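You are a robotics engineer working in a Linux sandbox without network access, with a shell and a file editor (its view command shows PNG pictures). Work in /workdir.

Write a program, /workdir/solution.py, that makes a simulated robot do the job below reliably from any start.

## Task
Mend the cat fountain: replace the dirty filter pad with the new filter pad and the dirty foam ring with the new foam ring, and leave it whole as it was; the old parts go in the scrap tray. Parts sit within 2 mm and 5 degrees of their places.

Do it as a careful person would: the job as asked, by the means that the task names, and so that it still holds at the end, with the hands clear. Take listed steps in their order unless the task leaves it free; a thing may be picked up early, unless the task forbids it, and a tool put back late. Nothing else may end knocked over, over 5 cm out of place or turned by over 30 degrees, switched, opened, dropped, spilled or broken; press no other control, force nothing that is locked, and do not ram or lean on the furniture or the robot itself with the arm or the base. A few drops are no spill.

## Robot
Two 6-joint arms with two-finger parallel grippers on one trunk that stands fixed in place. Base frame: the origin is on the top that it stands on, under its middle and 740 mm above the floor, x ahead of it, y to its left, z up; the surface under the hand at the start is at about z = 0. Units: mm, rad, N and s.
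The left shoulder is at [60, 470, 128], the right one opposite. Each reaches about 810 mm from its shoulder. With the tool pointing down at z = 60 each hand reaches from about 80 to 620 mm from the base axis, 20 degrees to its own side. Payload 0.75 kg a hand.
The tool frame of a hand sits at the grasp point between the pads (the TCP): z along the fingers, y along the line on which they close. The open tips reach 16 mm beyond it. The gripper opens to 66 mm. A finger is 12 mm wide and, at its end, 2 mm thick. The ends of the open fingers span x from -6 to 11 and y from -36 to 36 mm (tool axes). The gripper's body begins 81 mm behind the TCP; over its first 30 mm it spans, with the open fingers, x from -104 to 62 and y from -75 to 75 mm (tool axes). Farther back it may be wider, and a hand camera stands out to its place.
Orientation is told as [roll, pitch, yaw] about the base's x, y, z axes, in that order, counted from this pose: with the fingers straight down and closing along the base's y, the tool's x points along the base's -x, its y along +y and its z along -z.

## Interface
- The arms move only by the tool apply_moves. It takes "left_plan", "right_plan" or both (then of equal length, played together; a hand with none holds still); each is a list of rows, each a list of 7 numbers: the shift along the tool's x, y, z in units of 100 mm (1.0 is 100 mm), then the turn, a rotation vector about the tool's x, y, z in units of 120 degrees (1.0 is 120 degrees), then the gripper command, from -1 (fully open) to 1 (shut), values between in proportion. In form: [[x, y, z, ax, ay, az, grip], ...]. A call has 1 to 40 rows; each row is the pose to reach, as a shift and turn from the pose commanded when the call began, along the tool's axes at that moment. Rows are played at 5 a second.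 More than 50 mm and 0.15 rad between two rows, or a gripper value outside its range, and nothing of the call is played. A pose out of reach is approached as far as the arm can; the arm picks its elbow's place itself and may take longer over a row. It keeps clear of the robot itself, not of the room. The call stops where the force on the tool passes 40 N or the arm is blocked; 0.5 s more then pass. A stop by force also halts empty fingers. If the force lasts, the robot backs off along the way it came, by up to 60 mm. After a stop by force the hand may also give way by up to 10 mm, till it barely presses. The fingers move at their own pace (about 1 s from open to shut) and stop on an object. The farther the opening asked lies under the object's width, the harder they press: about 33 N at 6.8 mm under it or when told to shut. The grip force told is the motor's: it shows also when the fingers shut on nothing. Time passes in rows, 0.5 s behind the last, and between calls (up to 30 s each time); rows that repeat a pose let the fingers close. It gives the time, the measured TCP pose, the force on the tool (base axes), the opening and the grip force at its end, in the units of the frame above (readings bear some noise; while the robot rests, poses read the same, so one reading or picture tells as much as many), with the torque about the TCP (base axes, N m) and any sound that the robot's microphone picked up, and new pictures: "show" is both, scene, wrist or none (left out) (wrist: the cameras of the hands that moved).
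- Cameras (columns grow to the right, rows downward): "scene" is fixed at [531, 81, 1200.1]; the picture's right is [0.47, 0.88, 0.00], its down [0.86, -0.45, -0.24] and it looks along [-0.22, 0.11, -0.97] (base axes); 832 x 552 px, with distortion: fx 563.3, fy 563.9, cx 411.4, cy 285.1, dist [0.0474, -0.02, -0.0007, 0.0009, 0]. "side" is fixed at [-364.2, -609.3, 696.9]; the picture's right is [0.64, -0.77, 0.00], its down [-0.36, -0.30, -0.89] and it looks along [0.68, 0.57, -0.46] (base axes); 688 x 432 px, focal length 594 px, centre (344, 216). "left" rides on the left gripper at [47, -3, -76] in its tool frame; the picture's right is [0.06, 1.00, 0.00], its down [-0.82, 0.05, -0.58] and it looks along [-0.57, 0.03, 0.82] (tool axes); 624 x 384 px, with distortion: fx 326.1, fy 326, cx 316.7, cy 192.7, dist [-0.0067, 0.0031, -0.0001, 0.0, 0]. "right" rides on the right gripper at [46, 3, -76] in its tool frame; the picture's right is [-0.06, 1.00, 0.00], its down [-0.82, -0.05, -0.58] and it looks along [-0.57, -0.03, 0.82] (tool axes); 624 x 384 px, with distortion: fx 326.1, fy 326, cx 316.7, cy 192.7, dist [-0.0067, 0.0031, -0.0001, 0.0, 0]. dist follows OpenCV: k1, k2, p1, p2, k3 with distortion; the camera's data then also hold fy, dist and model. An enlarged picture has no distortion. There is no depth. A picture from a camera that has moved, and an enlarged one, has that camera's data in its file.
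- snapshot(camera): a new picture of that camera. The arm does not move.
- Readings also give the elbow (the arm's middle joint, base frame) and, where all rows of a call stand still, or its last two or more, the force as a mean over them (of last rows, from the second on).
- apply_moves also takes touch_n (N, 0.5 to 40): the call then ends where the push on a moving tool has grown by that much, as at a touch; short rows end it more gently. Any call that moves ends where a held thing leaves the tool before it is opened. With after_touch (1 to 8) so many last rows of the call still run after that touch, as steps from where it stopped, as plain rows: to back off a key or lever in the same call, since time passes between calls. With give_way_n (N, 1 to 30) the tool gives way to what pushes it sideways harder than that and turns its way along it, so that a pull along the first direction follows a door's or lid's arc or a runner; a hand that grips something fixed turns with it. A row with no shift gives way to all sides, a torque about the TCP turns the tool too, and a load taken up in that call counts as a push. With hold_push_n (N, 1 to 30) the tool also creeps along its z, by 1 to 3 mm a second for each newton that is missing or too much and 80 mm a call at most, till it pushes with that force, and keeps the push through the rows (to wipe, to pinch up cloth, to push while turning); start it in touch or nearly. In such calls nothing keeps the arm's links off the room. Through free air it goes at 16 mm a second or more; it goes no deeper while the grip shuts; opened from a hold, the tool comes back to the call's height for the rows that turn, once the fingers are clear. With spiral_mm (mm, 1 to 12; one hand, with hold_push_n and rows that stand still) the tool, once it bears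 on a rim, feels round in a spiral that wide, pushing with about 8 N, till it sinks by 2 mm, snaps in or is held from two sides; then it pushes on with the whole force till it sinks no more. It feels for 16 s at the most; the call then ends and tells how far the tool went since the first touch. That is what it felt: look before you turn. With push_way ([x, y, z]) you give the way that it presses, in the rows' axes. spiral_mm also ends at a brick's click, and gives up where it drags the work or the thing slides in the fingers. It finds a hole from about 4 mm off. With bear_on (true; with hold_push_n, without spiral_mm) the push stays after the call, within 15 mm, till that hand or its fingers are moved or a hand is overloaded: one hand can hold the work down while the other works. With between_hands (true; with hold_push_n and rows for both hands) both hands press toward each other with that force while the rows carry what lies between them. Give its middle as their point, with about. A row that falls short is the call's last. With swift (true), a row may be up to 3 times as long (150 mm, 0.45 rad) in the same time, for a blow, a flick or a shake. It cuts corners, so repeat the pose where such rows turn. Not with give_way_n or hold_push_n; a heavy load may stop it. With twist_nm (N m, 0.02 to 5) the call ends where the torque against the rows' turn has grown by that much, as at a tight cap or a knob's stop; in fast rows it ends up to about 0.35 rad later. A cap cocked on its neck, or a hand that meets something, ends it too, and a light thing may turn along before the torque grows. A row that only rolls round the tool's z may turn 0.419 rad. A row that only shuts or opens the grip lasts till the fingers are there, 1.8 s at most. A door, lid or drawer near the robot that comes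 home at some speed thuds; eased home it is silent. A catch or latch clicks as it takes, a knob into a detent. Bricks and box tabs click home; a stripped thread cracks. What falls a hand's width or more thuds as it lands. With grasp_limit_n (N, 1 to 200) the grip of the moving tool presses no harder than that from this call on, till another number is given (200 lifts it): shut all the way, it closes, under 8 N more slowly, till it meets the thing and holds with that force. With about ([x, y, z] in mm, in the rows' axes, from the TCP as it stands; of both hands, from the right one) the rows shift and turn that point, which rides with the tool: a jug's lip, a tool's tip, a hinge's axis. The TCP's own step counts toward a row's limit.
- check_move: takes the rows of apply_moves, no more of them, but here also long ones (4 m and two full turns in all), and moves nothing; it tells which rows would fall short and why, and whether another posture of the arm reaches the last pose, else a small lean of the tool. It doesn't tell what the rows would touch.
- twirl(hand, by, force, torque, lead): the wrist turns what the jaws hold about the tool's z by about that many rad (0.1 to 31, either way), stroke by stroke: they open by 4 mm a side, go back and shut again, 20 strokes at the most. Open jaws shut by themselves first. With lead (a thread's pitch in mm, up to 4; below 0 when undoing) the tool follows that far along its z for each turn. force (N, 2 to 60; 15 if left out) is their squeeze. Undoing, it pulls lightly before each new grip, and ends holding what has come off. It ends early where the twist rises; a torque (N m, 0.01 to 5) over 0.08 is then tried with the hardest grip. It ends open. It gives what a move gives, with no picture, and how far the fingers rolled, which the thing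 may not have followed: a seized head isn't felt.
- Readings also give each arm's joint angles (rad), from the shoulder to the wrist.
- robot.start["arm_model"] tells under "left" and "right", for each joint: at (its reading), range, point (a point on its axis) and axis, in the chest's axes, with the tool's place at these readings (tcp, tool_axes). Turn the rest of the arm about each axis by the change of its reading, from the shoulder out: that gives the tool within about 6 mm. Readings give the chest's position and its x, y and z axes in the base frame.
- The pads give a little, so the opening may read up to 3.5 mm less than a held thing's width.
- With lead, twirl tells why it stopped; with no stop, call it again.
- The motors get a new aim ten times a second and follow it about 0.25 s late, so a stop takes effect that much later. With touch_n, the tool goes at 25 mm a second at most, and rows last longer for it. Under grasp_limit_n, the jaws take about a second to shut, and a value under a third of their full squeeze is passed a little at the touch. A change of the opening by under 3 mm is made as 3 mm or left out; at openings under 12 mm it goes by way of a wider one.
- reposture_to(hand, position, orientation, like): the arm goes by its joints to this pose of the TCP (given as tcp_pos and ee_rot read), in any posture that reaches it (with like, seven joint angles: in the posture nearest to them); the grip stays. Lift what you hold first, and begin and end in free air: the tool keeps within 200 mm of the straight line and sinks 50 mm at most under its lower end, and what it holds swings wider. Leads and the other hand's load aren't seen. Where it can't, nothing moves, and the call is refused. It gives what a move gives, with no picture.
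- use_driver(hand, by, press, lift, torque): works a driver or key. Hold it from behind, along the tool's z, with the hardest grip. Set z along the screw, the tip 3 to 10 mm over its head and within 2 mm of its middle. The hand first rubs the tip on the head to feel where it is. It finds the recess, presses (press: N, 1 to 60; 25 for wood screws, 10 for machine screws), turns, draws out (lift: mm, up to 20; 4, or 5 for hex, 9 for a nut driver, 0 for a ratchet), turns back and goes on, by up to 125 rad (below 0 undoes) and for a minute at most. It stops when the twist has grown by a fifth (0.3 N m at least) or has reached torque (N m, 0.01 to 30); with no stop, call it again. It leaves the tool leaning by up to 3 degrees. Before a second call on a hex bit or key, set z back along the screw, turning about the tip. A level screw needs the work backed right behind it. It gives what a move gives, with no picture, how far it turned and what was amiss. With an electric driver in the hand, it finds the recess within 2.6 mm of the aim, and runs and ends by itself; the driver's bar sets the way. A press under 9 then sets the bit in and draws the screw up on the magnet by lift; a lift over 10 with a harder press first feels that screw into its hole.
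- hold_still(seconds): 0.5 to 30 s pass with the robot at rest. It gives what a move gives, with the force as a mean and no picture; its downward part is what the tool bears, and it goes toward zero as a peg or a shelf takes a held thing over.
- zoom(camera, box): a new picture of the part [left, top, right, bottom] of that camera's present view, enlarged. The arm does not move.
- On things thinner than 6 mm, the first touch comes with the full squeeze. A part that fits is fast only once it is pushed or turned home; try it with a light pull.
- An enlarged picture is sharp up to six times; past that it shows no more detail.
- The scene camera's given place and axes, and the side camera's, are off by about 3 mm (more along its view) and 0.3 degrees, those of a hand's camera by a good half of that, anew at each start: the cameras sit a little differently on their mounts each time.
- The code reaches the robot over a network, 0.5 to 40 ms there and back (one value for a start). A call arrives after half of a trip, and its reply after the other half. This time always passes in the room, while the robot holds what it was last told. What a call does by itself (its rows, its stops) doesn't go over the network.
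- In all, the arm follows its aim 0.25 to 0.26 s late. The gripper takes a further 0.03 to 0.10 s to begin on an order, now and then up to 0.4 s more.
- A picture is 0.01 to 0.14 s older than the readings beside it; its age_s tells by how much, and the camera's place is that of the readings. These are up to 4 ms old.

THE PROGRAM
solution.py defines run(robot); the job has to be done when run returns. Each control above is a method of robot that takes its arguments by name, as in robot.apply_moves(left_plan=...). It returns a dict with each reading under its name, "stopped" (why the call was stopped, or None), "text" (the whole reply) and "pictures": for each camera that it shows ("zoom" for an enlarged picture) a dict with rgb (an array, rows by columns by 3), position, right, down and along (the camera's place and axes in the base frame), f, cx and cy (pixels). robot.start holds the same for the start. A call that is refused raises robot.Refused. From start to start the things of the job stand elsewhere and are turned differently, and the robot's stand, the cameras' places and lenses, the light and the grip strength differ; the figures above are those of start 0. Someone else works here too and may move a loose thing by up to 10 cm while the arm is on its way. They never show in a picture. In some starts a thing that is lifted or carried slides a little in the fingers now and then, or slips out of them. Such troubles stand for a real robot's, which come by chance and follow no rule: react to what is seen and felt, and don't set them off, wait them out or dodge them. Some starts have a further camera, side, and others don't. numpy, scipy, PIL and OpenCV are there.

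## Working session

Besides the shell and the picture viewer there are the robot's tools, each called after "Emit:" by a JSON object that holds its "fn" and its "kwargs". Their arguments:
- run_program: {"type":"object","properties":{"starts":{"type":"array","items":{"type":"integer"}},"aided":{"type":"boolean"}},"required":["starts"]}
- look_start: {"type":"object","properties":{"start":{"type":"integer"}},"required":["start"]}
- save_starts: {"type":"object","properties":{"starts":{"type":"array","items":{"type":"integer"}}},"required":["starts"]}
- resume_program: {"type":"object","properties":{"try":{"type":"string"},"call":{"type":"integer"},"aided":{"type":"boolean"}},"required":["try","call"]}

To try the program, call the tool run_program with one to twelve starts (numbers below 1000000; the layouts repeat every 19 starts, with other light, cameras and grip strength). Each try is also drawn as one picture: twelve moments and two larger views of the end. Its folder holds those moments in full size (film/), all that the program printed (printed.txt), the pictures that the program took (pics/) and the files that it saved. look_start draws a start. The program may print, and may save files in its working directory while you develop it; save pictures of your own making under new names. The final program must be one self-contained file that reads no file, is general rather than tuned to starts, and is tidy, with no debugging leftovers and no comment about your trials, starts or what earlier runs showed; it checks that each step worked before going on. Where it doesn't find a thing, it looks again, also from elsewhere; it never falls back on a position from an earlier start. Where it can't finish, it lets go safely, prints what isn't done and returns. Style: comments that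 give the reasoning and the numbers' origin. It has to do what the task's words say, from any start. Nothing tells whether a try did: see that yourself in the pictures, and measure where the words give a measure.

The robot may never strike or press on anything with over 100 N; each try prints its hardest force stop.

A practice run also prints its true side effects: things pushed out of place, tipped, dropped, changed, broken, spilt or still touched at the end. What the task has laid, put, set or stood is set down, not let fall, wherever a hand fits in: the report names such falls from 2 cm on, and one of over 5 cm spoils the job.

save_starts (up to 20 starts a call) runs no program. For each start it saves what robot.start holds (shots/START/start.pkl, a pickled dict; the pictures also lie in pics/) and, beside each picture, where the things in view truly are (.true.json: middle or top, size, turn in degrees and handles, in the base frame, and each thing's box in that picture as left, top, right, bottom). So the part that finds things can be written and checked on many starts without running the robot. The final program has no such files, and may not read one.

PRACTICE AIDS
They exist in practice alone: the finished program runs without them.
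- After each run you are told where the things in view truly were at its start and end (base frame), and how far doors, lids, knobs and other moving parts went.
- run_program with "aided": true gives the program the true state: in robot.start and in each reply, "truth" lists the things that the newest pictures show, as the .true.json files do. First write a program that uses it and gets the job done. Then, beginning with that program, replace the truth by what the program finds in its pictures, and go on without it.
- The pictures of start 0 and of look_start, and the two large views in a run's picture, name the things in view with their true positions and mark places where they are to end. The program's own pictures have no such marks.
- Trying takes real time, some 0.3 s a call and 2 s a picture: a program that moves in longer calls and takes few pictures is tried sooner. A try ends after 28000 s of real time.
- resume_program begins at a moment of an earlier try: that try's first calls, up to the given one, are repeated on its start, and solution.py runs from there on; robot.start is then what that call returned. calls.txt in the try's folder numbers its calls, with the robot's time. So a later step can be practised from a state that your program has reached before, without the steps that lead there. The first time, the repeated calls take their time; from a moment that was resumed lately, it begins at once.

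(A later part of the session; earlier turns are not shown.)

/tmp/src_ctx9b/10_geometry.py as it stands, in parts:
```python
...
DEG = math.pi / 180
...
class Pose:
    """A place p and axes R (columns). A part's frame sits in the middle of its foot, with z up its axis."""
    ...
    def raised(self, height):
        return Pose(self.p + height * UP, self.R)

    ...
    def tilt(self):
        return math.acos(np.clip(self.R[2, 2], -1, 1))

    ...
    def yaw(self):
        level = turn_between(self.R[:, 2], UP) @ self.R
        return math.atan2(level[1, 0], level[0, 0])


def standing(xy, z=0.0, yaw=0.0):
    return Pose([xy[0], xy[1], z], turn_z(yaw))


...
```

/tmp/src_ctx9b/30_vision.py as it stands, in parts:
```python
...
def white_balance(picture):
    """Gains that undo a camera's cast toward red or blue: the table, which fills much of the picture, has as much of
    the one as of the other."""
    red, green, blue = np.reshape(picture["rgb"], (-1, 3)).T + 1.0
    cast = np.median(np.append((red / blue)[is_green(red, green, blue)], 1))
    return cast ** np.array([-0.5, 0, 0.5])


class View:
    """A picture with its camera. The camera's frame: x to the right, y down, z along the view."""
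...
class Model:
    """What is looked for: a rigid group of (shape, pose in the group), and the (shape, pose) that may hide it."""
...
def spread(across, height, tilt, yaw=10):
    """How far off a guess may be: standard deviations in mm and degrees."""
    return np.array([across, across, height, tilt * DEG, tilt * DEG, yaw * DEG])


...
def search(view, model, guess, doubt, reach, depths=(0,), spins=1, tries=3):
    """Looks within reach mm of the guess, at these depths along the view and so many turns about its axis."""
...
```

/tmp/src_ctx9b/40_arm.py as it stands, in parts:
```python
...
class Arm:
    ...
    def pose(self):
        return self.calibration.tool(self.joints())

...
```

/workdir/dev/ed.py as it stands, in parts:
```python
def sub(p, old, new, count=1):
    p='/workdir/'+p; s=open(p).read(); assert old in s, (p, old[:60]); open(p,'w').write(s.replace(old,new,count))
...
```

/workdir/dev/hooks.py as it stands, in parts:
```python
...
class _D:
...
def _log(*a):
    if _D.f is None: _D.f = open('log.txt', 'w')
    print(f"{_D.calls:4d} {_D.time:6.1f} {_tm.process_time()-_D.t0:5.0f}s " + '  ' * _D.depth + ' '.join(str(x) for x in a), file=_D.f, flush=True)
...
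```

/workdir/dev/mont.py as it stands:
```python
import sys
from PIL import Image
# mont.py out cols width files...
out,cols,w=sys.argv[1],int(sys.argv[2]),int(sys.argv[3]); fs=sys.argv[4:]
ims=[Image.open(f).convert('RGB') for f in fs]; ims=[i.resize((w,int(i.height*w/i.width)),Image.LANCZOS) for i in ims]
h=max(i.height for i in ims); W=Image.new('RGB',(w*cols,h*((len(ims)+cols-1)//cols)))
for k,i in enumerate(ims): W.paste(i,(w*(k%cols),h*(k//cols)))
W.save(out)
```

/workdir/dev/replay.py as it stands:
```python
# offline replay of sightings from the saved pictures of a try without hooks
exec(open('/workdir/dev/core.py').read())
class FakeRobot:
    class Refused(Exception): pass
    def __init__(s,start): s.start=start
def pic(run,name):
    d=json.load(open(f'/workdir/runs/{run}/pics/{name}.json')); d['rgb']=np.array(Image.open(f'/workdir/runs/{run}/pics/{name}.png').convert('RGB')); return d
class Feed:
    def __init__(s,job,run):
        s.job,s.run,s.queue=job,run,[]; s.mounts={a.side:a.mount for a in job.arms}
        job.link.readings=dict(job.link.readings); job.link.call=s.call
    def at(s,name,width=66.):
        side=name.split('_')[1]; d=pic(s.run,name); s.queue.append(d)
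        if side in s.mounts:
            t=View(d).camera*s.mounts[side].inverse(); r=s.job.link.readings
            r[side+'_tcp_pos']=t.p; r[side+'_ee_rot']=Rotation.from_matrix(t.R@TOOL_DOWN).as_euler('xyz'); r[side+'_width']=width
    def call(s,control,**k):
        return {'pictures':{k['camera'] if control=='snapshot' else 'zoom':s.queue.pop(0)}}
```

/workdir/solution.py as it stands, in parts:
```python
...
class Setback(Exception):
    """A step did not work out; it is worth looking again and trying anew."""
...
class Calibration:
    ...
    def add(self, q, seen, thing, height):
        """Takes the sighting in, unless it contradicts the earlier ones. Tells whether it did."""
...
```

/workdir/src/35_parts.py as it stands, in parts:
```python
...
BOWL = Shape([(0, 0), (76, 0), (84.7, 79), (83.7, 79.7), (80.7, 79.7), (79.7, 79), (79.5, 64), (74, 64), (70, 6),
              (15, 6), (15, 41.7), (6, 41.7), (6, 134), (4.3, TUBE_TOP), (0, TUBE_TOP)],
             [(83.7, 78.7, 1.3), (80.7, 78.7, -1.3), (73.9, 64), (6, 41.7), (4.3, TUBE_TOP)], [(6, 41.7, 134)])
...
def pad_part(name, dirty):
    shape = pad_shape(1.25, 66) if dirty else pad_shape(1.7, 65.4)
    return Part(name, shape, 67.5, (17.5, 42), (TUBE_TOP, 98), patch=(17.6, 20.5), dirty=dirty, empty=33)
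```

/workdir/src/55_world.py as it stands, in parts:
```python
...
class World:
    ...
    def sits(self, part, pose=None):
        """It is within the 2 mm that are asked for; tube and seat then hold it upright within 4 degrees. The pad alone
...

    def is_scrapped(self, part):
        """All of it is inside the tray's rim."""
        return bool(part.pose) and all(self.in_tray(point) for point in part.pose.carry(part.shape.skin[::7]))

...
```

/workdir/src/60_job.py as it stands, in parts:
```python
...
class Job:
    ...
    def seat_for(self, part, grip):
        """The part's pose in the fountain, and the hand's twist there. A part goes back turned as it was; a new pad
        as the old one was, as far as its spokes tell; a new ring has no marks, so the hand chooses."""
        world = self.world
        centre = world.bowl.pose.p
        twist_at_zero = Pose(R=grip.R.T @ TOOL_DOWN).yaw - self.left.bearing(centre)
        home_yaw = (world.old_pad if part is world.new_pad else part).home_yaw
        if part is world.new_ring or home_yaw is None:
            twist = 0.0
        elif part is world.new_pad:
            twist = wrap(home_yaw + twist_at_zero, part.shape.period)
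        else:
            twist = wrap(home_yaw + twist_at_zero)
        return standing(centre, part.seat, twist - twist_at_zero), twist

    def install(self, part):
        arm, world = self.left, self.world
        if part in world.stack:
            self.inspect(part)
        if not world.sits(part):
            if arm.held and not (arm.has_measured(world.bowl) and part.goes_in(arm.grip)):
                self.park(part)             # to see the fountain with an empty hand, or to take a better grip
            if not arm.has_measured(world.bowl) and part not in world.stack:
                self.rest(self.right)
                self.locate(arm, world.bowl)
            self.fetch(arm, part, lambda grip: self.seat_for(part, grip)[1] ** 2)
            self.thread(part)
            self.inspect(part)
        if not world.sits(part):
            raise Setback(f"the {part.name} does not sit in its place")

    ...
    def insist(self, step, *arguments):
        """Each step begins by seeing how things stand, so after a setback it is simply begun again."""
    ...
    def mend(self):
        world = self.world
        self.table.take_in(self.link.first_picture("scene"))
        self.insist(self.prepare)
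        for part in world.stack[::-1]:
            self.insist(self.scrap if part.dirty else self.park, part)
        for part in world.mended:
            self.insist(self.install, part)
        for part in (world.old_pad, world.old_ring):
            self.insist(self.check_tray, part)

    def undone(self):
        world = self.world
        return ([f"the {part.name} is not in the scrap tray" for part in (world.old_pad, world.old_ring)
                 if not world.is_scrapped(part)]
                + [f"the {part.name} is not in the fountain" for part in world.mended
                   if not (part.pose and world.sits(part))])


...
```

View /tmp/m.png

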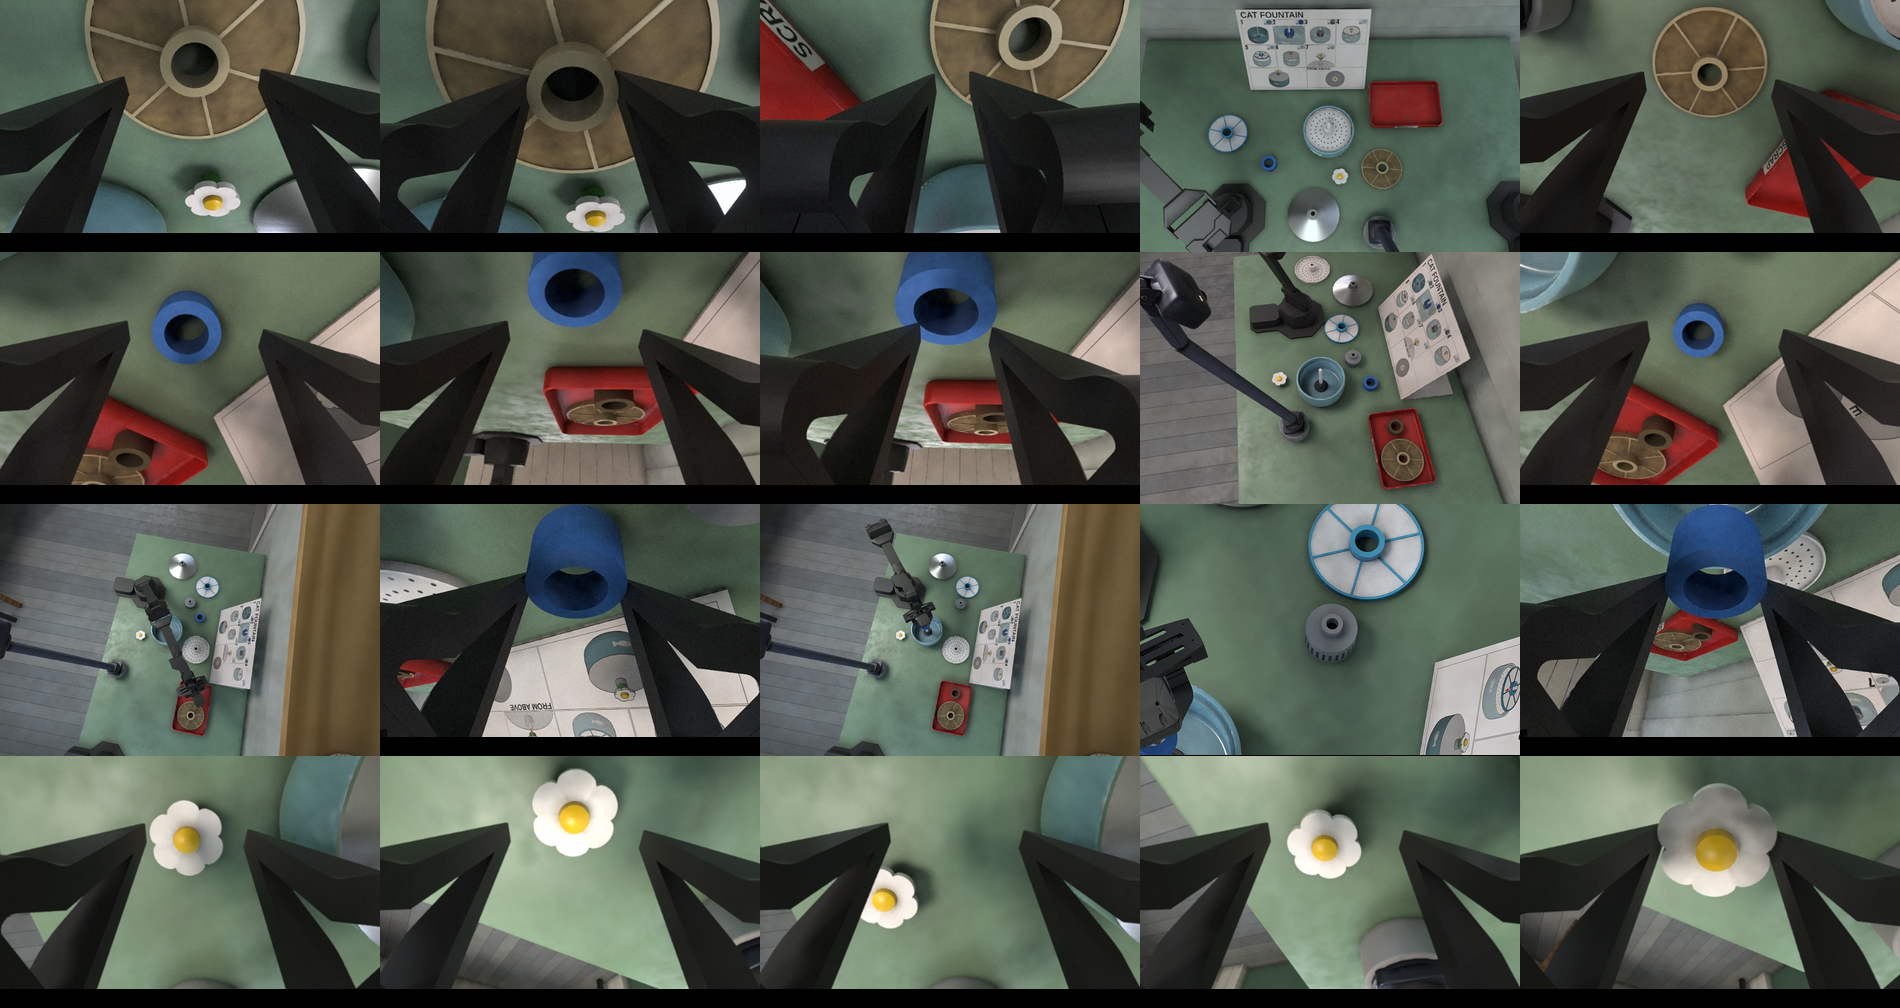

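Emit:
{"fn": "run_program", "kwargs": {"starts": [700013,700014,700015,700016,700017,700018,700019,700020,700021,700022,700023,700024], "aided": false}}

```text
start 700013: the program ran to its end; ended at 1056 s after 788 calls; force stops 0; side effects: none; picture: runs/059_start700013/film.png
truly, at the start (base frame, mm): cat fountain bowl middle [204.0, 108.0, 69.0], turned -132.0 degrees; foam ring middle [283.0, 321.0, 13.0], turned 37.0 degrees; filter pad middle [266.0, 460.0, 11.0], turned -15.0 degrees; steel dome middle [204.0, 108.0, 98.0], turned -132.0 degrees; flower spout middle [204.0, 108.0, 139.0], turned -132.0 degrees; scrap tray top [440.0, -120.0, 4.0], turned -90.0 degrees; leaflet middle [568.0, 251.0, 133.0], turned -89.0 degrees
truly, at the end (base frame, mm): cat fountain bowl middle [204.0, 108.0, 69.0], turned -132.0 degrees; foam ring middle [204.0, 107.0, 30.0], turned 6.0 degrees; filter pad middle [204.0, 108.0, 78.0], turned -72.0 degrees; steel dome middle [204.0, 108.0, 98.0], turned -134.0 degrees; flower spout middle [204.0, 108.0, 139.0], turned -132.0 degrees; dirty filter pad middle [439.0, -160.0, 15.0], turned 167.0 degrees; dirty foam ring middle [439.0, -50.0, 17.0], turned -118.0 degrees; scrap tray top [440.0, -120.0, 4.0], turned -90.0 degrees
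The fountain is mended.

start 700014: the program ran to its end; ended at 1014 s after 746 calls; force stops 0; side effects: none; picture: runs/059_start700014/film.png
truly, at the start (base frame, mm): cat fountain bowl middle [185.0, 147.0, 69.0], turned -128.0 degrees; foam ring middle [340.0, 348.0, 13.0], turned 113.0 degrees; filter pad middle [401.0, 580.0, 11.0], turned 166.0 degrees; steel dome middle [185.0, 147.0, 98.0], turned -128.0 degrees; flower spout middle [185.0, 147.0, 139.0], turned -128.0 degrees; scrap tray top [440.0, -120.0, 4.0], turned -90.0 degrees; leaflet middle [604.0, 230.0, 133.0], turned -90.0 degrees
truly, at the end (base frame, mm): cat fountain bowl middle [184.0, 146.0, 69.0], turned -128.0 degrees; foam ring middle [184.0, 146.0, 30.0], turned 46.0 degrees; filter pad middle [183.0, 145.0, 78.0], turned 53.0 degrees; steel dome middle [184.0, 145.0, 98.0], turned -127.0 degrees; flower spout middle [183.0, 146.0, 139.0], turned -125.0 degrees; dirty filter pad middle [443.0, -164.0, 15.0], turned -176.0 degrees; dirty foam ring middle [440.0, -48.0, 17.0], turned -114.0 degrees; scrap tray top [440.0, -120.0, 4.0], turned -90.0 degrees
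The fountain is mended.

start 700015: the program ran to its end; ended at 1031 s after 749 calls; force stops 0; side effects: none; picture: runs/059_start700015/film.png
truly, at the start (base frame, mm): cat fountain bowl middle [273.0, 128.0, 69.0], turned -93.0 degrees; foam ring middle [364.0, 323.0, 13.0], turned 156.0 degrees; filter pad middle [301.0, 555.0, 11.0], turned 76.0 degrees; steel dome middle [273.0, 128.0, 98.0], turned -93.0 degrees; flower spout middle [273.0, 128.0, 139.0], turned -93.0 degrees; scrap tray top [440.0, -120.0, 4.0], turned -90.0 degrees; leaflet middle [604.0, 230.0, 133.0], turned -90.0 degrees
truly, at the end (base frame, mm): cat fountain bowl middle [273.0, 128.0, 69.0], turned -93.0 degrees; foam ring middle [274.0, 127.0, 30.0], turned 112.0 degrees; filter pad middle [274.0, 127.0, 78.0], turned 28.0 degrees; steel dome middle [273.0, 127.0, 98.0], turned -94.0 degrees; flower spout middle [273.0, 127.0, 139.0], turned -94.0 degrees; dirty filter pad middle [438.0, -160.0, 15.0], turned -151.0 degrees; dirty foam ring middle [439.0, -53.0, 17.0], turned -89.0 degrees; scrap tray top [440.0, -120.0, 4.0], turned -90.0 degrees
The fountain is mended.

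start 700016: the program ran to its end; ended at 1055 s after 742 calls; force stops 0; side effects: none; picture: runs/059_start700016/film.png
truly, at the start (base frame, mm): cat fountain bowl middle [212.0, 194.0, 69.0], turned -102.0 degrees; foam ring middle [362.0, 80.0, 13.0], turned -180.0 degrees; filter pad middle [294.0, 459.0, 11.0], turned 114.0 degrees; steel dome middle [212.0, 194.0, 98.0], turned -102.0 degrees; flower spout middle [212.0, 194.0, 139.0], turned -102.0 degrees; scrap tray top [440.0, -120.0, 4.0], turned -90.0 degrees; leaflet middle [597.0, 246.0, 133.0], turned -89.0 degrees
truly, at the end (base frame, mm): cat fountain bowl middle [212.0, 194.0, 69.0], turned -102.0 degrees; foam ring middle [212.0, 193.0, 30.0], turned -106.0 degrees; filter pad middle [213.0, 194.0, 78.0], turned 78.0 degrees; steel dome middle [212.0, 195.0, 98.0], turned -101.0 degrees; flower spout middle [212.0, 194.0, 139.0], turned -102.0 degrees; dirty filter pad middle [440.0, -159.0, 15.0], turned -157.0 degrees; dirty foam ring middle [440.0, -55.0, 17.0], turned -96.0 degrees; scrap tray top [440.0, -120.0, 4.0], turned -90.0 degrees
The fountain is mended.

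start 700017: the program ran to its end; ended at 991 s after 736 calls; force stops 0; side effects: none; picture: runs/059_start700017/film.png
truly, at the start (base frame, mm): cat fountain bowl middle [204.0, 158.0, 69.0], turned -117.0 degrees; foam ring middle [455.0, 346.0, 13.0], turned -88.0 degrees; filter pad middle [358.0, 530.0, 11.0], turned -107.0 degrees; steel dome middle [204.0, 158.0, 98.0], turned -117.0 degrees; flower spout middle [204.0, 158.0, 139.0], turned -117.0 degrees; scrap tray top [440.0, -120.0, 4.0], turned -90.0 degrees; leaflet middle [604.0, 230.0, 133.0], turned -90.0 degrees
truly, at the end (base frame, mm): cat fountain bowl middle [204.0, 158.0, 69.0], turned -117.0 degrees; foam ring middle [204.0, 158.0, 30.0], turned -138.0 degrees; filter pad middle [204.0, 158.0, 78.0], turned -177.0 degrees; steel dome middle [204.0, 158.0, 98.0], turned -118.0 degrees; flower spout middle [204.0, 158.0, 139.0], turned -117.0 degrees; dirty filter pad middle [440.0, -160.0, 15.0], turned -166.0 degrees; dirty foam ring middle [440.0, -49.0, 17.0], turned -104.0 degrees; scrap tray top [440.0, -120.0, 4.0], turned -90.0 degrees
The fountain is mended.

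start 700018: the program ran to its end; ended at 1031 s after 746 calls; force stops 0; side effects: none; picture: runs/059_start700018/film.png
truly, at the start (base frame, mm): cat fountain bowl middle [246.0, 139.0, 69.0], turned -74.0 degrees; foam ring middle [229.0, 302.0, 13.0], turned -84.0 degrees; filter pad middle [264.0, 505.0, 11.0], turned 73.0 degrees; steel dome middle [246.0, 139.0, 98.0], turned -74.0 degrees; flower spout middle [246.0, 139.0, 139.0], turned -74.0 degrees; scrap tray top [440.0, -120.0, 4.0], turned -90.0 degrees; leaflet middle [576.0, 281.0, 133.0], turned -96.0 degrees
truly, at the end (base frame, mm): cat fountain bowl middle [246.0, 139.0, 69.0], turned -74.0 degrees; foam ring middle [247.0, 138.0, 30.0], turned -103.0 degrees; filter pad middle [246.0, 139.0, 78.0], turned -14.0 degrees; steel dome middle [246.0, 139.0, 98.0], turned -73.0 degrees; flower spout middle [246.0, 140.0, 139.0], turned -73.0 degrees; dirty filter pad middle [439.0, -159.0, 15.0], turned -130.0 degrees; dirty foam ring middle [440.0, -55.0, 17.0], turned -68.0 degrees; scrap tray top [440.0, -120.0, 4.0], turned -90.0 degrees
The fountain is mended.

start 700019: the program ran to its end; ended at 1074 s after 786 calls; force stops 0; side effects: none; picture: runs/059_start700019/film.png
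truly, at the start (base frame, mm): cat fountain bowl middle [187.0, 117.0, 69.0], turned -122.0 degrees; foam ring middle [359.0, 326.0, 13.0], turned -87.0 degrees; filter pad middle [286.0, 514.0, 11.0], turned -10.0 degrees; steel dome middle [187.0, 117.0, 98.0], turned -122.0 degrees; flower spout middle [187.0, 117.0, 139.0], turned -122.0 degrees; scrap tray top [440.0, -120.0, 4.0], turned -90.0 degrees; leaflet middle [589.0, 256.0, 133.0], turned -92.0 degrees
truly, at the end (base frame, mm): cat fountain bowl middle [187.0, 117.0, 69.0], turned -122.0 degrees; foam ring middle [187.0, 116.0, 30.0], turned -144.0 degrees; filter pad middle [187.0, 117.0, 78.0], turned -122.0 degrees; steel dome middle [187.0, 117.0, 98.0], turned -123.0 degrees; flower spout middle [187.0, 117.0, 139.0], turned -123.0 degrees; dirty filter pad middle [439.0, -160.0, 15.0], turned -179.0 degrees; dirty foam ring middle [439.0, -48.0, 17.0], turned -103.0 degrees; scrap tray top [440.0, -120.0, 4.0], turned -90.0 degrees
The fountain is mended.

start 700020: the program ran to its end; ended at 1024 s after 789 calls; force stops 0; side effects: none; picture: runs/059_start700020/film.png
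truly, at the start (base frame, mm): cat fountain bowl middle [329.0, 155.0, 69.0], turned -123.0 degrees; foam ring middle [228.0, 360.0, 13.0], turned -32.0 degrees; filter pad middle [340.0, 510.0, 11.0], turned 77.0 degrees; steel dome middle [329.0, 155.0, 98.0], turned -123.0 degrees; flower spout middle [329.0, 155.0, 139.0], turned -123.0 degrees; scrap tray top [440.0, -120.0, 4.0], turned -90.0 degrees; leaflet middle [604.0, 230.0, 133.0], turned -90.0 degrees
truly, at the end (base frame, mm): cat fountain bowl middle [329.0, 155.0, 69.0], turned -123.0 degrees; foam ring middle [328.0, 156.0, 30.0], turned 29.0 degrees; filter pad middle [328.0, 155.0, 78.0], turned -3.0 degrees; steel dome middle [329.0, 155.0, 98.0], turned -121.0 degrees; flower spout middle [328.0, 155.0, 139.0], turned -123.0 degrees; dirty filter pad middle [439.0, -160.0, 15.0], turned -179.0 degrees; dirty foam ring middle [442.0, -52.0, 17.0], turned -128.0 degrees; scrap tray top [440.0, -120.0, 4.0], turned -90.0 degrees
The fountain is mended.

start 700021: the program ran to its end; ended at 1038 s after 754 calls; force stops 0; side effects: none; picture: runs/059_start700021/film.png
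truly, at the start (base frame, mm): cat fountain bowl middle [168.0, 213.0, 69.0], turned -168.0 degrees; foam ring middle [321.0, 214.0, 13.0], turned 96.0 degrees; filter pad middle [283.0, 446.0, 11.0], turned -91.0 degrees; steel dome middle [168.0, 213.0, 98.0], turned -168.0 degrees; flower spout middle [168.0, 213.0, 139.0], turned -168.0 degrees; scrap tray top [390.0, -120.0, 4.0], turned -90.0 degrees; leaflet middle [554.0, 230.0, 133.0], turned -90.0 degrees
truly, at the end (base frame, mm): cat fountain bowl middle [168.0, 213.0, 69.0], turned -168.0 degrees; foam ring middle [167.0, 213.0, 30.0], turned 160.0 degrees; filter pad middle [168.0, 214.0, 78.0], turned -168.0 degrees; steel dome middle [168.0, 214.0, 98.0], turned -168.0 degrees; flower spout middle [168.0, 213.0, 139.0], turned -169.0 degrees; dirty filter pad middle [391.0, -160.0, 15.0], turned 150.0 degrees; dirty foam ring middle [391.0, -48.0, 17.0], turned -158.0 degrees; scrap tray top [390.0, -120.0, 4.0], turned -90.0 degrees
The fountain is mended.

start 700022: the program ran to its end; ended at 1062 s after 778 calls; force stops 0; side effects: none; picture: runs/059_start700022/film.png
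truly, at the start (base frame, mm): cat fountain bowl middle [249.0, 202.0, 69.0], turned -130.0 degrees; foam ring middle [427.0, 264.0, 13.0], turned -77.0 degrees; filter pad middle [362.0, 538.0, 11.0], turned -56.0 degrees; steel dome middle [249.0, 202.0, 98.0], turned -130.0 degrees; flower spout middle [249.0, 202.0, 139.0], turned -130.0 degrees; scrap tray top [440.0, -120.0, 4.0], turned -90.0 degrees; leaflet middle [597.0, 242.0, 133.0], turned -92.0 degrees
truly, at the end (base frame, mm): cat fountain bowl middle [249.0, 202.0, 69.0], turned -130.0 degrees; foam ring middle [250.0, 201.0, 30.0], turned -64.0 degrees; filter pad middle [250.0, 202.0, 78.0], turned -130.0 degrees; steel dome middle [249.0, 201.0, 98.0], turned -130.0 degrees; flower spout middle [249.0, 201.0, 139.0], turned -131.0 degrees; dirty filter pad middle [440.0, -161.0, 15.0], turned 171.0 degrees; dirty foam ring middle [438.0, -50.0, 17.0], turned -129.0 degrees; scrap tray top [440.0, -120.0, 4.0], turned -90.0 degrees
The fountain is mended.

start 700023: the program ran to its end; ended at 1085 s after 788 calls; force stops 0; side effects: none; picture: runs/059_start700023/film.png
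truly, at the start (base frame, mm): cat fountain bowl middle [228.0, 254.0, 69.0], turned -104.0 degrees; foam ring middle [393.0, 370.0, 13.0], turned 172.0 degrees; filter pad middle [403.0, 569.0, 11.0], turned 24.0 degrees; steel dome middle [228.0, 254.0, 98.0], turned -104.0 degrees; flower spout middle [228.0, 254.0, 139.0], turned -104.0 degrees; scrap tray top [440.0, -120.0, 4.0], turned -90.0 degrees; leaflet middle [604.0, 230.0, 133.0], turned -90.0 degrees
truly, at the end (base frame, mm): cat fountain bowl middle [228.0, 254.0, 69.0], turned -104.0 degrees; foam ring middle [228.0, 255.0, 30.0], turned 158.0 degrees; filter pad middle [228.0, 254.0, 78.0], turned -50.0 degrees; steel dome middle [228.0, 254.0, 98.0], turned -105.0 degrees; flower spout middle [229.0, 254.0, 139.0], turned -103.0 degrees; dirty filter pad middle [441.0, -160.0, 15.0], turned -167.0 degrees; dirty foam ring middle [442.0, -47.0, 17.0], turned -105.0 degrees; scrap tray top [440.0, -120.0, 4.0], turned -90.0 degrees
The fountain is mended.

start 700024: the program ran to its end; ended at 1139 s after 817 calls; force stops 0; side effects: none; picture: runs/059_start700024/film.png
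truly, at the start (base frame, mm): cat fountain bowl middle [319.0, 123.0, 69.0], turned -95.0 degrees; foam ring middle [400.0, 486.0, 13.0], turned 118.0 degrees; filter pad middle [224.0, 337.0, 11.0], turned -122.0 degrees; steel dome middle [319.0, 123.0, 98.0], turned -95.0 degrees; flower spout middle [319.0, 123.0, 139.0], turned -95.0 degrees; scrap tray top [440.0, -120.0, 4.0], turned -90.0 degrees; leaflet middle [582.0, 256.0, 133.0], turned -95.0 degrees
truly, at the end (base frame, mm): cat fountain bowl middle [319.0, 123.0, 69.0], turned -95.0 degrees; foam ring middle [319.0, 123.0, 30.0], turned 53.0 degrees; filter pad middle [319.0, 123.0, 78.0], turned -155.0 degrees; steel dome middle [319.0, 123.0, 98.0], turned -93.0 degrees; flower spout middle [319.0, 122.0, 139.0], turned -94.0 degrees; dirty filter pad middle [440.0, -160.0, 15.0], turned -157.0 degrees; dirty foam ring middle [438.0, -57.0, 17.0], turned -97.0 degrees; scrap tray top [440.0, -120.0, 4.0], turned -90.0 degrees
The fountain is mended.
```

```bash
cd /workdir/runs; for d in 059_*; do echo "$d $(ls $d/pics | grep png | sed 's/.png//; s/^[0-9]*_//' | awk '{printf "%s", substr($1,1,1)} END {print ""}')"; done;  ls 059_start700023/pics | grep png | sed 's/.png//' | tr '\n' ' ' | sed 's/_left/l/g; s/_right/r/g; s/_scene/S/g; s/_zoom/z/g'
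```

```text
059_start700013 lrsslrszzzzlllllllllllllllslllllsllllllsllrrrrrrrsrrllllsllllllsllllllsllllllslllllllsllllllllllslllllllslllllllslllllllsllllsszssz
059_start700014 lrsslrszzzzlllllllllllllllslllllsllllllsllrrrrrrrsrrllllsllllllsllllllsllllllslllllllslllllllslllllllslllllllslllllllsllllsszssz
059_start700015 lrsslrszzzzlllllllllllllllslllllsllllllsllrrrrrrrsrrllllsllllllsllllllsllllllslllllllslllllllslllllllslllllllslllllllsllllsszssz
059_start700016 lrsslrszzzzlllllllllllllllslllllsllllllsllrrrrrrrsrrllllsllllllsllllllsllllllslllllllslllllllslllllllslllllllslllllllsllllsszssz
059_start700017 lrsslrszzzzlllllllllllllllslllllsllllllsllrrrrrrrsrrllllsllllllsllllllsllllllslllllllslllllllslllllllslllllllslllllllsllllsszssz
059_start700018 lrsslrszzzzlllllllllllllllslllllsllllllsllrrrrrrrsrrllllsllllllsllllllsllllllslllllllslllllllslllllllslllllllslllllllsllllsszssz
059_start700019 lrsslrszzzzlllllllllllllllslllllsllllllsllrrrrrrrsrrllllsllllllsllllllsllllllslllllllslllllllslllllllsllllllllllslllllllsllllsszssz
059_start700020 lrsslrszzzzlllllllllllllllslllllsllllllsllrrrrrrrrrrsrrllllsllllllsllllllsllllllslllllllslllllllslllllllslllllllslllllllsllllsszssz
059_start700021 lrsslrszzzzlllllllllllllllslllllsllllllsllrrrrrrrsrrllllsllllllsllllllsllllllslllllllslllllllslllllllslllllllslllllllsllllsszssz
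059_start700022 lrsslrszzzzlllllllllllllllslllllsllllllsllrrrrrrrsrrllllsllllllszllsllllllsllllllslllllllslllllllslllllllslllllllslllllllsllllsszssz
059_start700023 lrsslrszzzzlllllllllllllllslllllsllllllsllrrrrrrrsrrllllsllllllszllsllllllsllllllslllllllsllllllllslllllllslllllllslllllllslllllllsllllsszssz
059_start700024 lrsslrszzzzllllllllllllllllslllllsllllllsllrrrrrrrsrrllllsllllllsllllllsllllllszzzzszllsllllllslllllllslllllllslllllllslllllllslllllllsllllsszssz
000l 000r 000S 000_side 001l 006r 007S 008z 009z 010z 012z 017l 022l 027l 031l 036l 041l 046l 051l 056l 061l 066l 070l 079l 084l 097l 101S 102l 116l 121l 126l 152l 157S 158l 171l 176l 181l 191l 205l 210S 211l 223l 232r 236r 240r 245r 249r 254r 265r 269S 270r 281r 289l 294l 306l 317l 321S 322l 334l 339l 344l 354l 376l 380S 381z 382l 383l 387S 388l 400l 404l 410l 424l 435l 439S 440l 451l 455l 459l 465l 476l 480S 481l 502l 509l 513l 517l 522l 533l 537S 538l 562l 569l 573l 578l 583l 596l 600l 606S 611l 615l 619l 623l 628l 633l 644l 648S 649l 665l 671l 675l 679l 685l 695l 699S 700l 717l 723l 727l 732l 737l 747l 751S 752l 769l 775l 779l 783l 788l 801l 805S 806l 820l 826l 830l 834S 835S 836z 837S 838S 839z 
```

```bash
cd /workdir && cat > /tmp/padyaw.py <<'E'
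exec(open('/workdir/dev/replay.py').read())
def padyaw(run,name,xy,dirty):
    d=pic(run,name); v=View(d,white_balance(pic(run,'000_left')))
    pad=pad_part('p',dirty)
    m=Model([(BOWL,Pose()),(pad.shape,Pose().raised(67.5))])
    s=search(v,m,standing(xy),spread(15,10,6),45,(-15,0,15),spins=6)
    p=search(v,Model([(pad.shape,Pose())],[(BOWL,s.pose)]),s.pose*Pose().raised(67.5),spread(2,2,2),6,spins=6)
    print(name,round(s.share,2),round(p.share,2),p.count,'yaw mod 60',round(p.pose.yaw/DEG%60,1),'tilt',round(p.pose.tilt/DEG,1))
for n in ('176_left','181_left','191_left'): padyaw('059_start700023',n,(228,254),True)
for n in ('717_left','723_left','727_left'): padyaw('059_start700023',n,(228,254),False)
print()
E
python3 /tmp/padyaw.py; cd runs/059_start700023/pics; python3 /workdir/dev/mont.py /tmp/m.png 5 380 {176,181,191,205,596,600,679,685,695,700,717,723,727,752,769}_left.png
```

```text
176_left 0.75 0.87 491 yaw mod 60 16.8 tilt 2.0
181_left 0.75 0.93 369 yaw mod 60 16.9 tilt 2.1
191_left 0.47 0.63 250 yaw mod 60 19.0 tilt 2.1
717_left 0.5 0.68 254 yaw mod 60 12.3 tilt 1.4
723_left 0.75 0.87 488 yaw mod 60 11.5 tilt 1.8
727_left 0.75 0.88 491 yaw mod 60 11.5 tilt 2.1
```

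View /tmp/m.png

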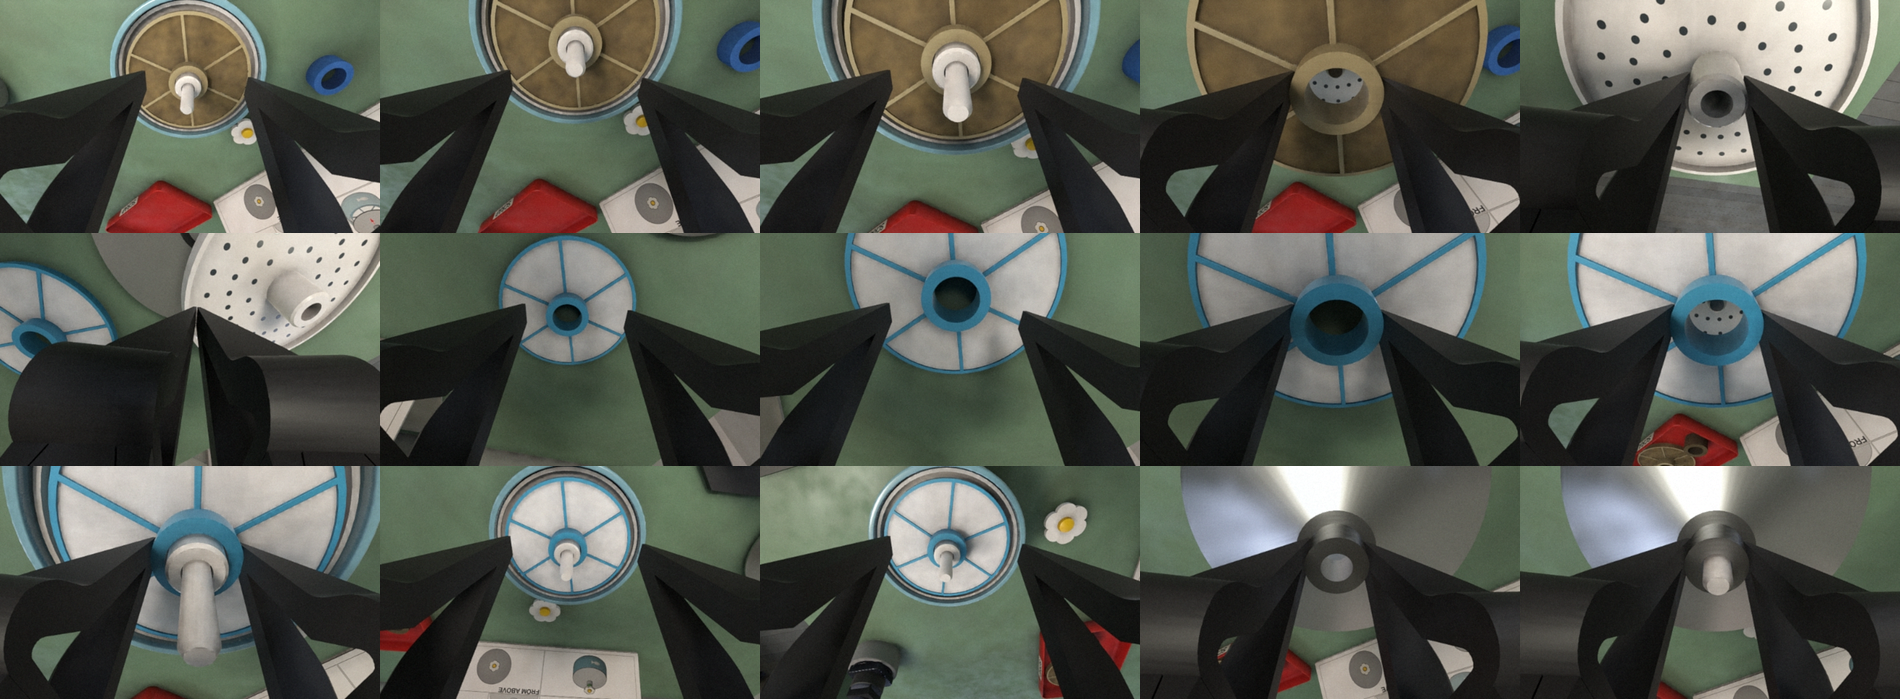

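```bash
cd /workdir && grep -n -A8 " gauge " runs/057_start610001/log.txt | grep -E "gauge|= <" | cut -c1-200 | head -14; cat > /tmp/yaws.py <<'E'
import re,glob,sys,collections,numpy as np
wrap=lambda a,p:(a+p/2)%p-p/2
P={'filter holder':30,'new filter pad':60,'flower spout':60}
M=collections.defaultdict(list);O=collections.defaultdict(list)
for d in sorted(glob.glob('/workdir/runs/0[45]*')):
    try: L=open(d+'/log.txt').read().splitlines()
    except FileNotFoundError: continue
    home=None;cur=None
    for l in L:
        if home is None:
            m=re.search(r'true\[.*yaw(-?[0-9.]+)$',l)
            if m: home=float(m.group(1))
        m=re.search(r' gauge left (.*) \(',l)
        if m: cur=m.group(1); continue
        m=re.search(r'= <\[.*tilt([0-9.]+) yaw(-?[0-9.]+)> true.*yaw(-?[0-9.]+)$',l)
        if m and cur:
            if cur in P and float(m.group(1))<1:
                e,t=float(m.group(2)),float(m.group(3))
                M[cur].append((round(wrap(e-t,P[cur]),1),d[-16:]));O[cur].append((round(wrap(t-home,P[cur]),1),d[-16:]))
            cur=None
for k in P:
    for n,X in (('measure-true',M),('true-home',O)):
        a=np.array([x for x,_ in X[k]]); print(k,n,len(a),'sd',a.std().round(1),'worst',sorted(X[k],key=lambda x:-abs(x[0]))[:6])
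E
python3 /tmp/yaws.py
```

```text
757: 472  639.2    29s         gauge left new foam ring (v080,v081)
759- 472  639.2    29s         = <[227.38 261.77  17.  ] tilt0.0 yaw-51.5> true[228. 254.  30.] foot17.0 tilt0 yaw156.0
858: 533  716.9    31s         gauge left pump cage (v088,v089)
860- 533  716.9    31s         = <[227.18 260.72  11.7 ] tilt0.0 yaw-35.0> true[228. 253.  37.] foot12.0 tilt0 yaw-102.0
981: 599  804.4    36s         gauge left filter holder (v099,v100)
983- 599  804.4    36s         = <[228.08 261.54  64.  ] tilt0.0 yaw46.5> true[229. 254.  81.] foot64.0 tilt0 yaw-104.0
1080: 651  876.2    40s         gauge left new filter pad (v107,v108)
1082- 651  876.2    40s         = <[227.56 262.54  67.5 ] tilt0.0 yaw-44.3> true[228. 255.  78.] foot67.0 tilt0 yaw-45.0
1174: 706  945.9    42s         gauge left steel dome (v115,v116)
1176- 706  945.9    42s         = <[227.75 261.85  74.  ] tilt0.0 yaw-36.3> true[228. 254.  98.] foot74.0 tilt0 yaw-104.0
1257: 752 1002.5    44s         gauge left flower spout (v123,v124)
1259- 752 1002.5    44s         = <[228.17 261.56 122.  ] tilt0.0 yaw46.0> true[229. 254. 139.] foot122.0 tilt0 yaw-105.0
filter holder measure-true 62 sd 0.5 worst [(1.3, 's/043_start20011'), (1.2, 'ns/042_start1052'), (1.0, 'runs/040_start20'), (-1.0, 'ns/050_start5010'), (0.9, '/057_start610004'), (-0.9, '/057_start610008')]
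filter holder true-home 62 sd 0.4 worst [(-1.0, 'ns/042_start1053'), (-1.0, 'ns/042_start1059'), (-1.0, 'ns/042_start1061'), (-1.0, 's/043_start20011'), (1.0, '/043_start214009'), (-1.0, 's/043_start81206')]
new filter pad measure-true 62 sd 0.5 worst [(1.3, 'ns/042_start1051'), (1.1, '/056_start600010'), (0.9, 's/043_start70555'), (-0.9, 'ns/056_start5085'), (0.8, 'ns/042_start1052'), (-0.8, 'ns/050_start5003')]
new filter pad true-home 62 sd 0.4 worst [(1.0, 'runs/040_start20'), (-1.0, 'ns/042_start1051'), (1.0, 'ns/042_start1054'), (1.0, 'ns/042_start1057'), (-1.0, '/043_start103458'), (1.0, '/043_start214009')]
flower spout measure-true 62 sd 29.5 worst [(-30.0, 'ns/042_start1058'), (-30.0, '/050_start325670'), (-30.0, 'ns/050_start5003'), (29.9, 'ns/042_start1054'), (29.9, 'ns/042_start1060'), (29.9, 'ns/050_start5048')]
flower spout true-home 62 sd 0.7 worst [(2.0, '/056_start600010'), (1.0, 'runs/040_start20'), (1.0, 'runs/040_start24'), (-1.0, 'runs/040_start27'), (-1.0, 'ns/042_start1051'), (1.0, 'ns/042_start1052')]
```

```bash
cd /workdir && cp -r src /tmp/src_ctx10 && cp solution.py /tmp/solution_058.py && python3 - <<'E'
exec(open('dev/ed.py').read())
sub('src/55_world.py','''    def is_scrapped(self, part):''','''    def is_home(self, part):
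        """It sits, and its marks are turned as at the start: within 5 degrees, less 1 for the error of measuring."""
        if not (part.pose and self.sits(part)):
            return False
        period = part.shape.period
        return not period or part.home_yaw is None or abs(wrap(part.pose.yaw - part.home_yaw, period)) < 4 * DEG

    def is_scrapped(self, part):''',1)
sub('src/60_job.py','''        home_yaw = (world.old_pad if part is world.new_pad else part).home_yaw
        if part is world.new_ring or home_yaw is None:
            twist = 0.0
        elif part is world.new_pad:
            twist = wrap(home_yaw + twist_at_zero, part.shape.period)
        else:
            twist = wrap(home_yaw + twist_at_zero)
''','''        if part is world.new_ring or part.home_yaw is None:
            twist = 0.0
        elif part is world.new_pad:
            twist = wrap(part.home_yaw + twist_at_zero, part.shape.period)
        else:
            twist = wrap(part.home_yaw + twist_at_zero)
''',1)
sub('src/60_job.py','''        if not world.sits(part):
            if arm.held and''','''        if not world.is_home(part):
            if arm.held and''',1)
sub('src/60_job.py','''        if not world.sits(part):
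            raise Setback(f"the {part.name} does not sit in its place")''','''        if not world.is_home(part):
            raise Setback(f"the {part.name} does not sit in its place")''',1)
sub('src/60_job.py','''        for part in world.mended:
            self.insist(self.install, part)''','''        world.new_pad.home_yaw = world.old_pad.home_yaw
        for part in world.mended:
            self.insist(self.install, part)''',1)
sub('src/60_job.py','''                + [f"the {part.name} is not in the fountain" for part in world.mended
                   if not (part.pose and world.sits(part))])''','''                + [f"the {part.name} is not in its place" for part in world.mended if not world.is_home(part)])''',1)
E
diff -r /tmp/src_ctx10 src; awk 'length>120' src/*.py
cat > /tmp/exp_spin.py <<'E'

# experiment: the first threading of each marked part is 8 degrees off
_thread0 = Job.thread
def _thread_spun(self, part):
    done = _D.__dict__.get('spun') or set(); _D.spun = done
    if part.shape.period and part.name not in done:
        done.add(part.name); home = part.home_yaw; part.home_yaw += (8 if len(done) % 2 else -8) * DEG
        _log('!! EXPERIMENT spun', part.name)
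        try: return _thread0(self, part)
        finally: part.home_yaw = home
    return _thread0(self, part)
Job.thread = _thread_spun
E
./build.sh /tmp/exp_spin.py
```

```text
diff -r /tmp/src_ctx10/55_world.py src/55_world.py
103a104,110
>     def is_home(self, part):
>         """It sits, and its marks are turned as at the start: within 5 degrees, less 1 for the error of measuring."""
>         if not (part.pose and self.sits(part)):
>             return False
>         period = part.shape.period
>         return not period or part.home_yaw is None or abs(wrap(part.pose.yaw - part.home_yaw, period)) < 4 * DEG
> 
diff -r /tmp/src_ctx10/60_job.py src/60_job.py
425,426c425
<         home_yaw = (world.old_pad if part is world.new_pad else part).home_yaw
<         if part is world.new_ring or home_yaw is None:
---
>         if part is world.new_ring or part.home_yaw is None:
429c428
<             twist = wrap(home_yaw + twist_at_zero, part.shape.period)
---
>             twist = wrap(part.home_yaw + twist_at_zero, part.shape.period)
431c430
<             twist = wrap(home_yaw + twist_at_zero)
---
>             twist = wrap(part.home_yaw + twist_at_zero)
438c437
<         if not world.sits(part):
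---
>         if not world.is_home(part):
447c446
<         if not world.sits(part):
---
>         if not world.is_home(part):
549a549
>         world.new_pad.home_yaw = world.old_pad.home_yaw
559,560c559
<                 + [f"the {part.name} is not in the fountain" for part in world.mended
<                    if not (part.pose and world.sits(part))])
---
>                 + [f"the {part.name} is not in its place" for part in world.mended if not world.is_home(part)])
2202 solution.py
```

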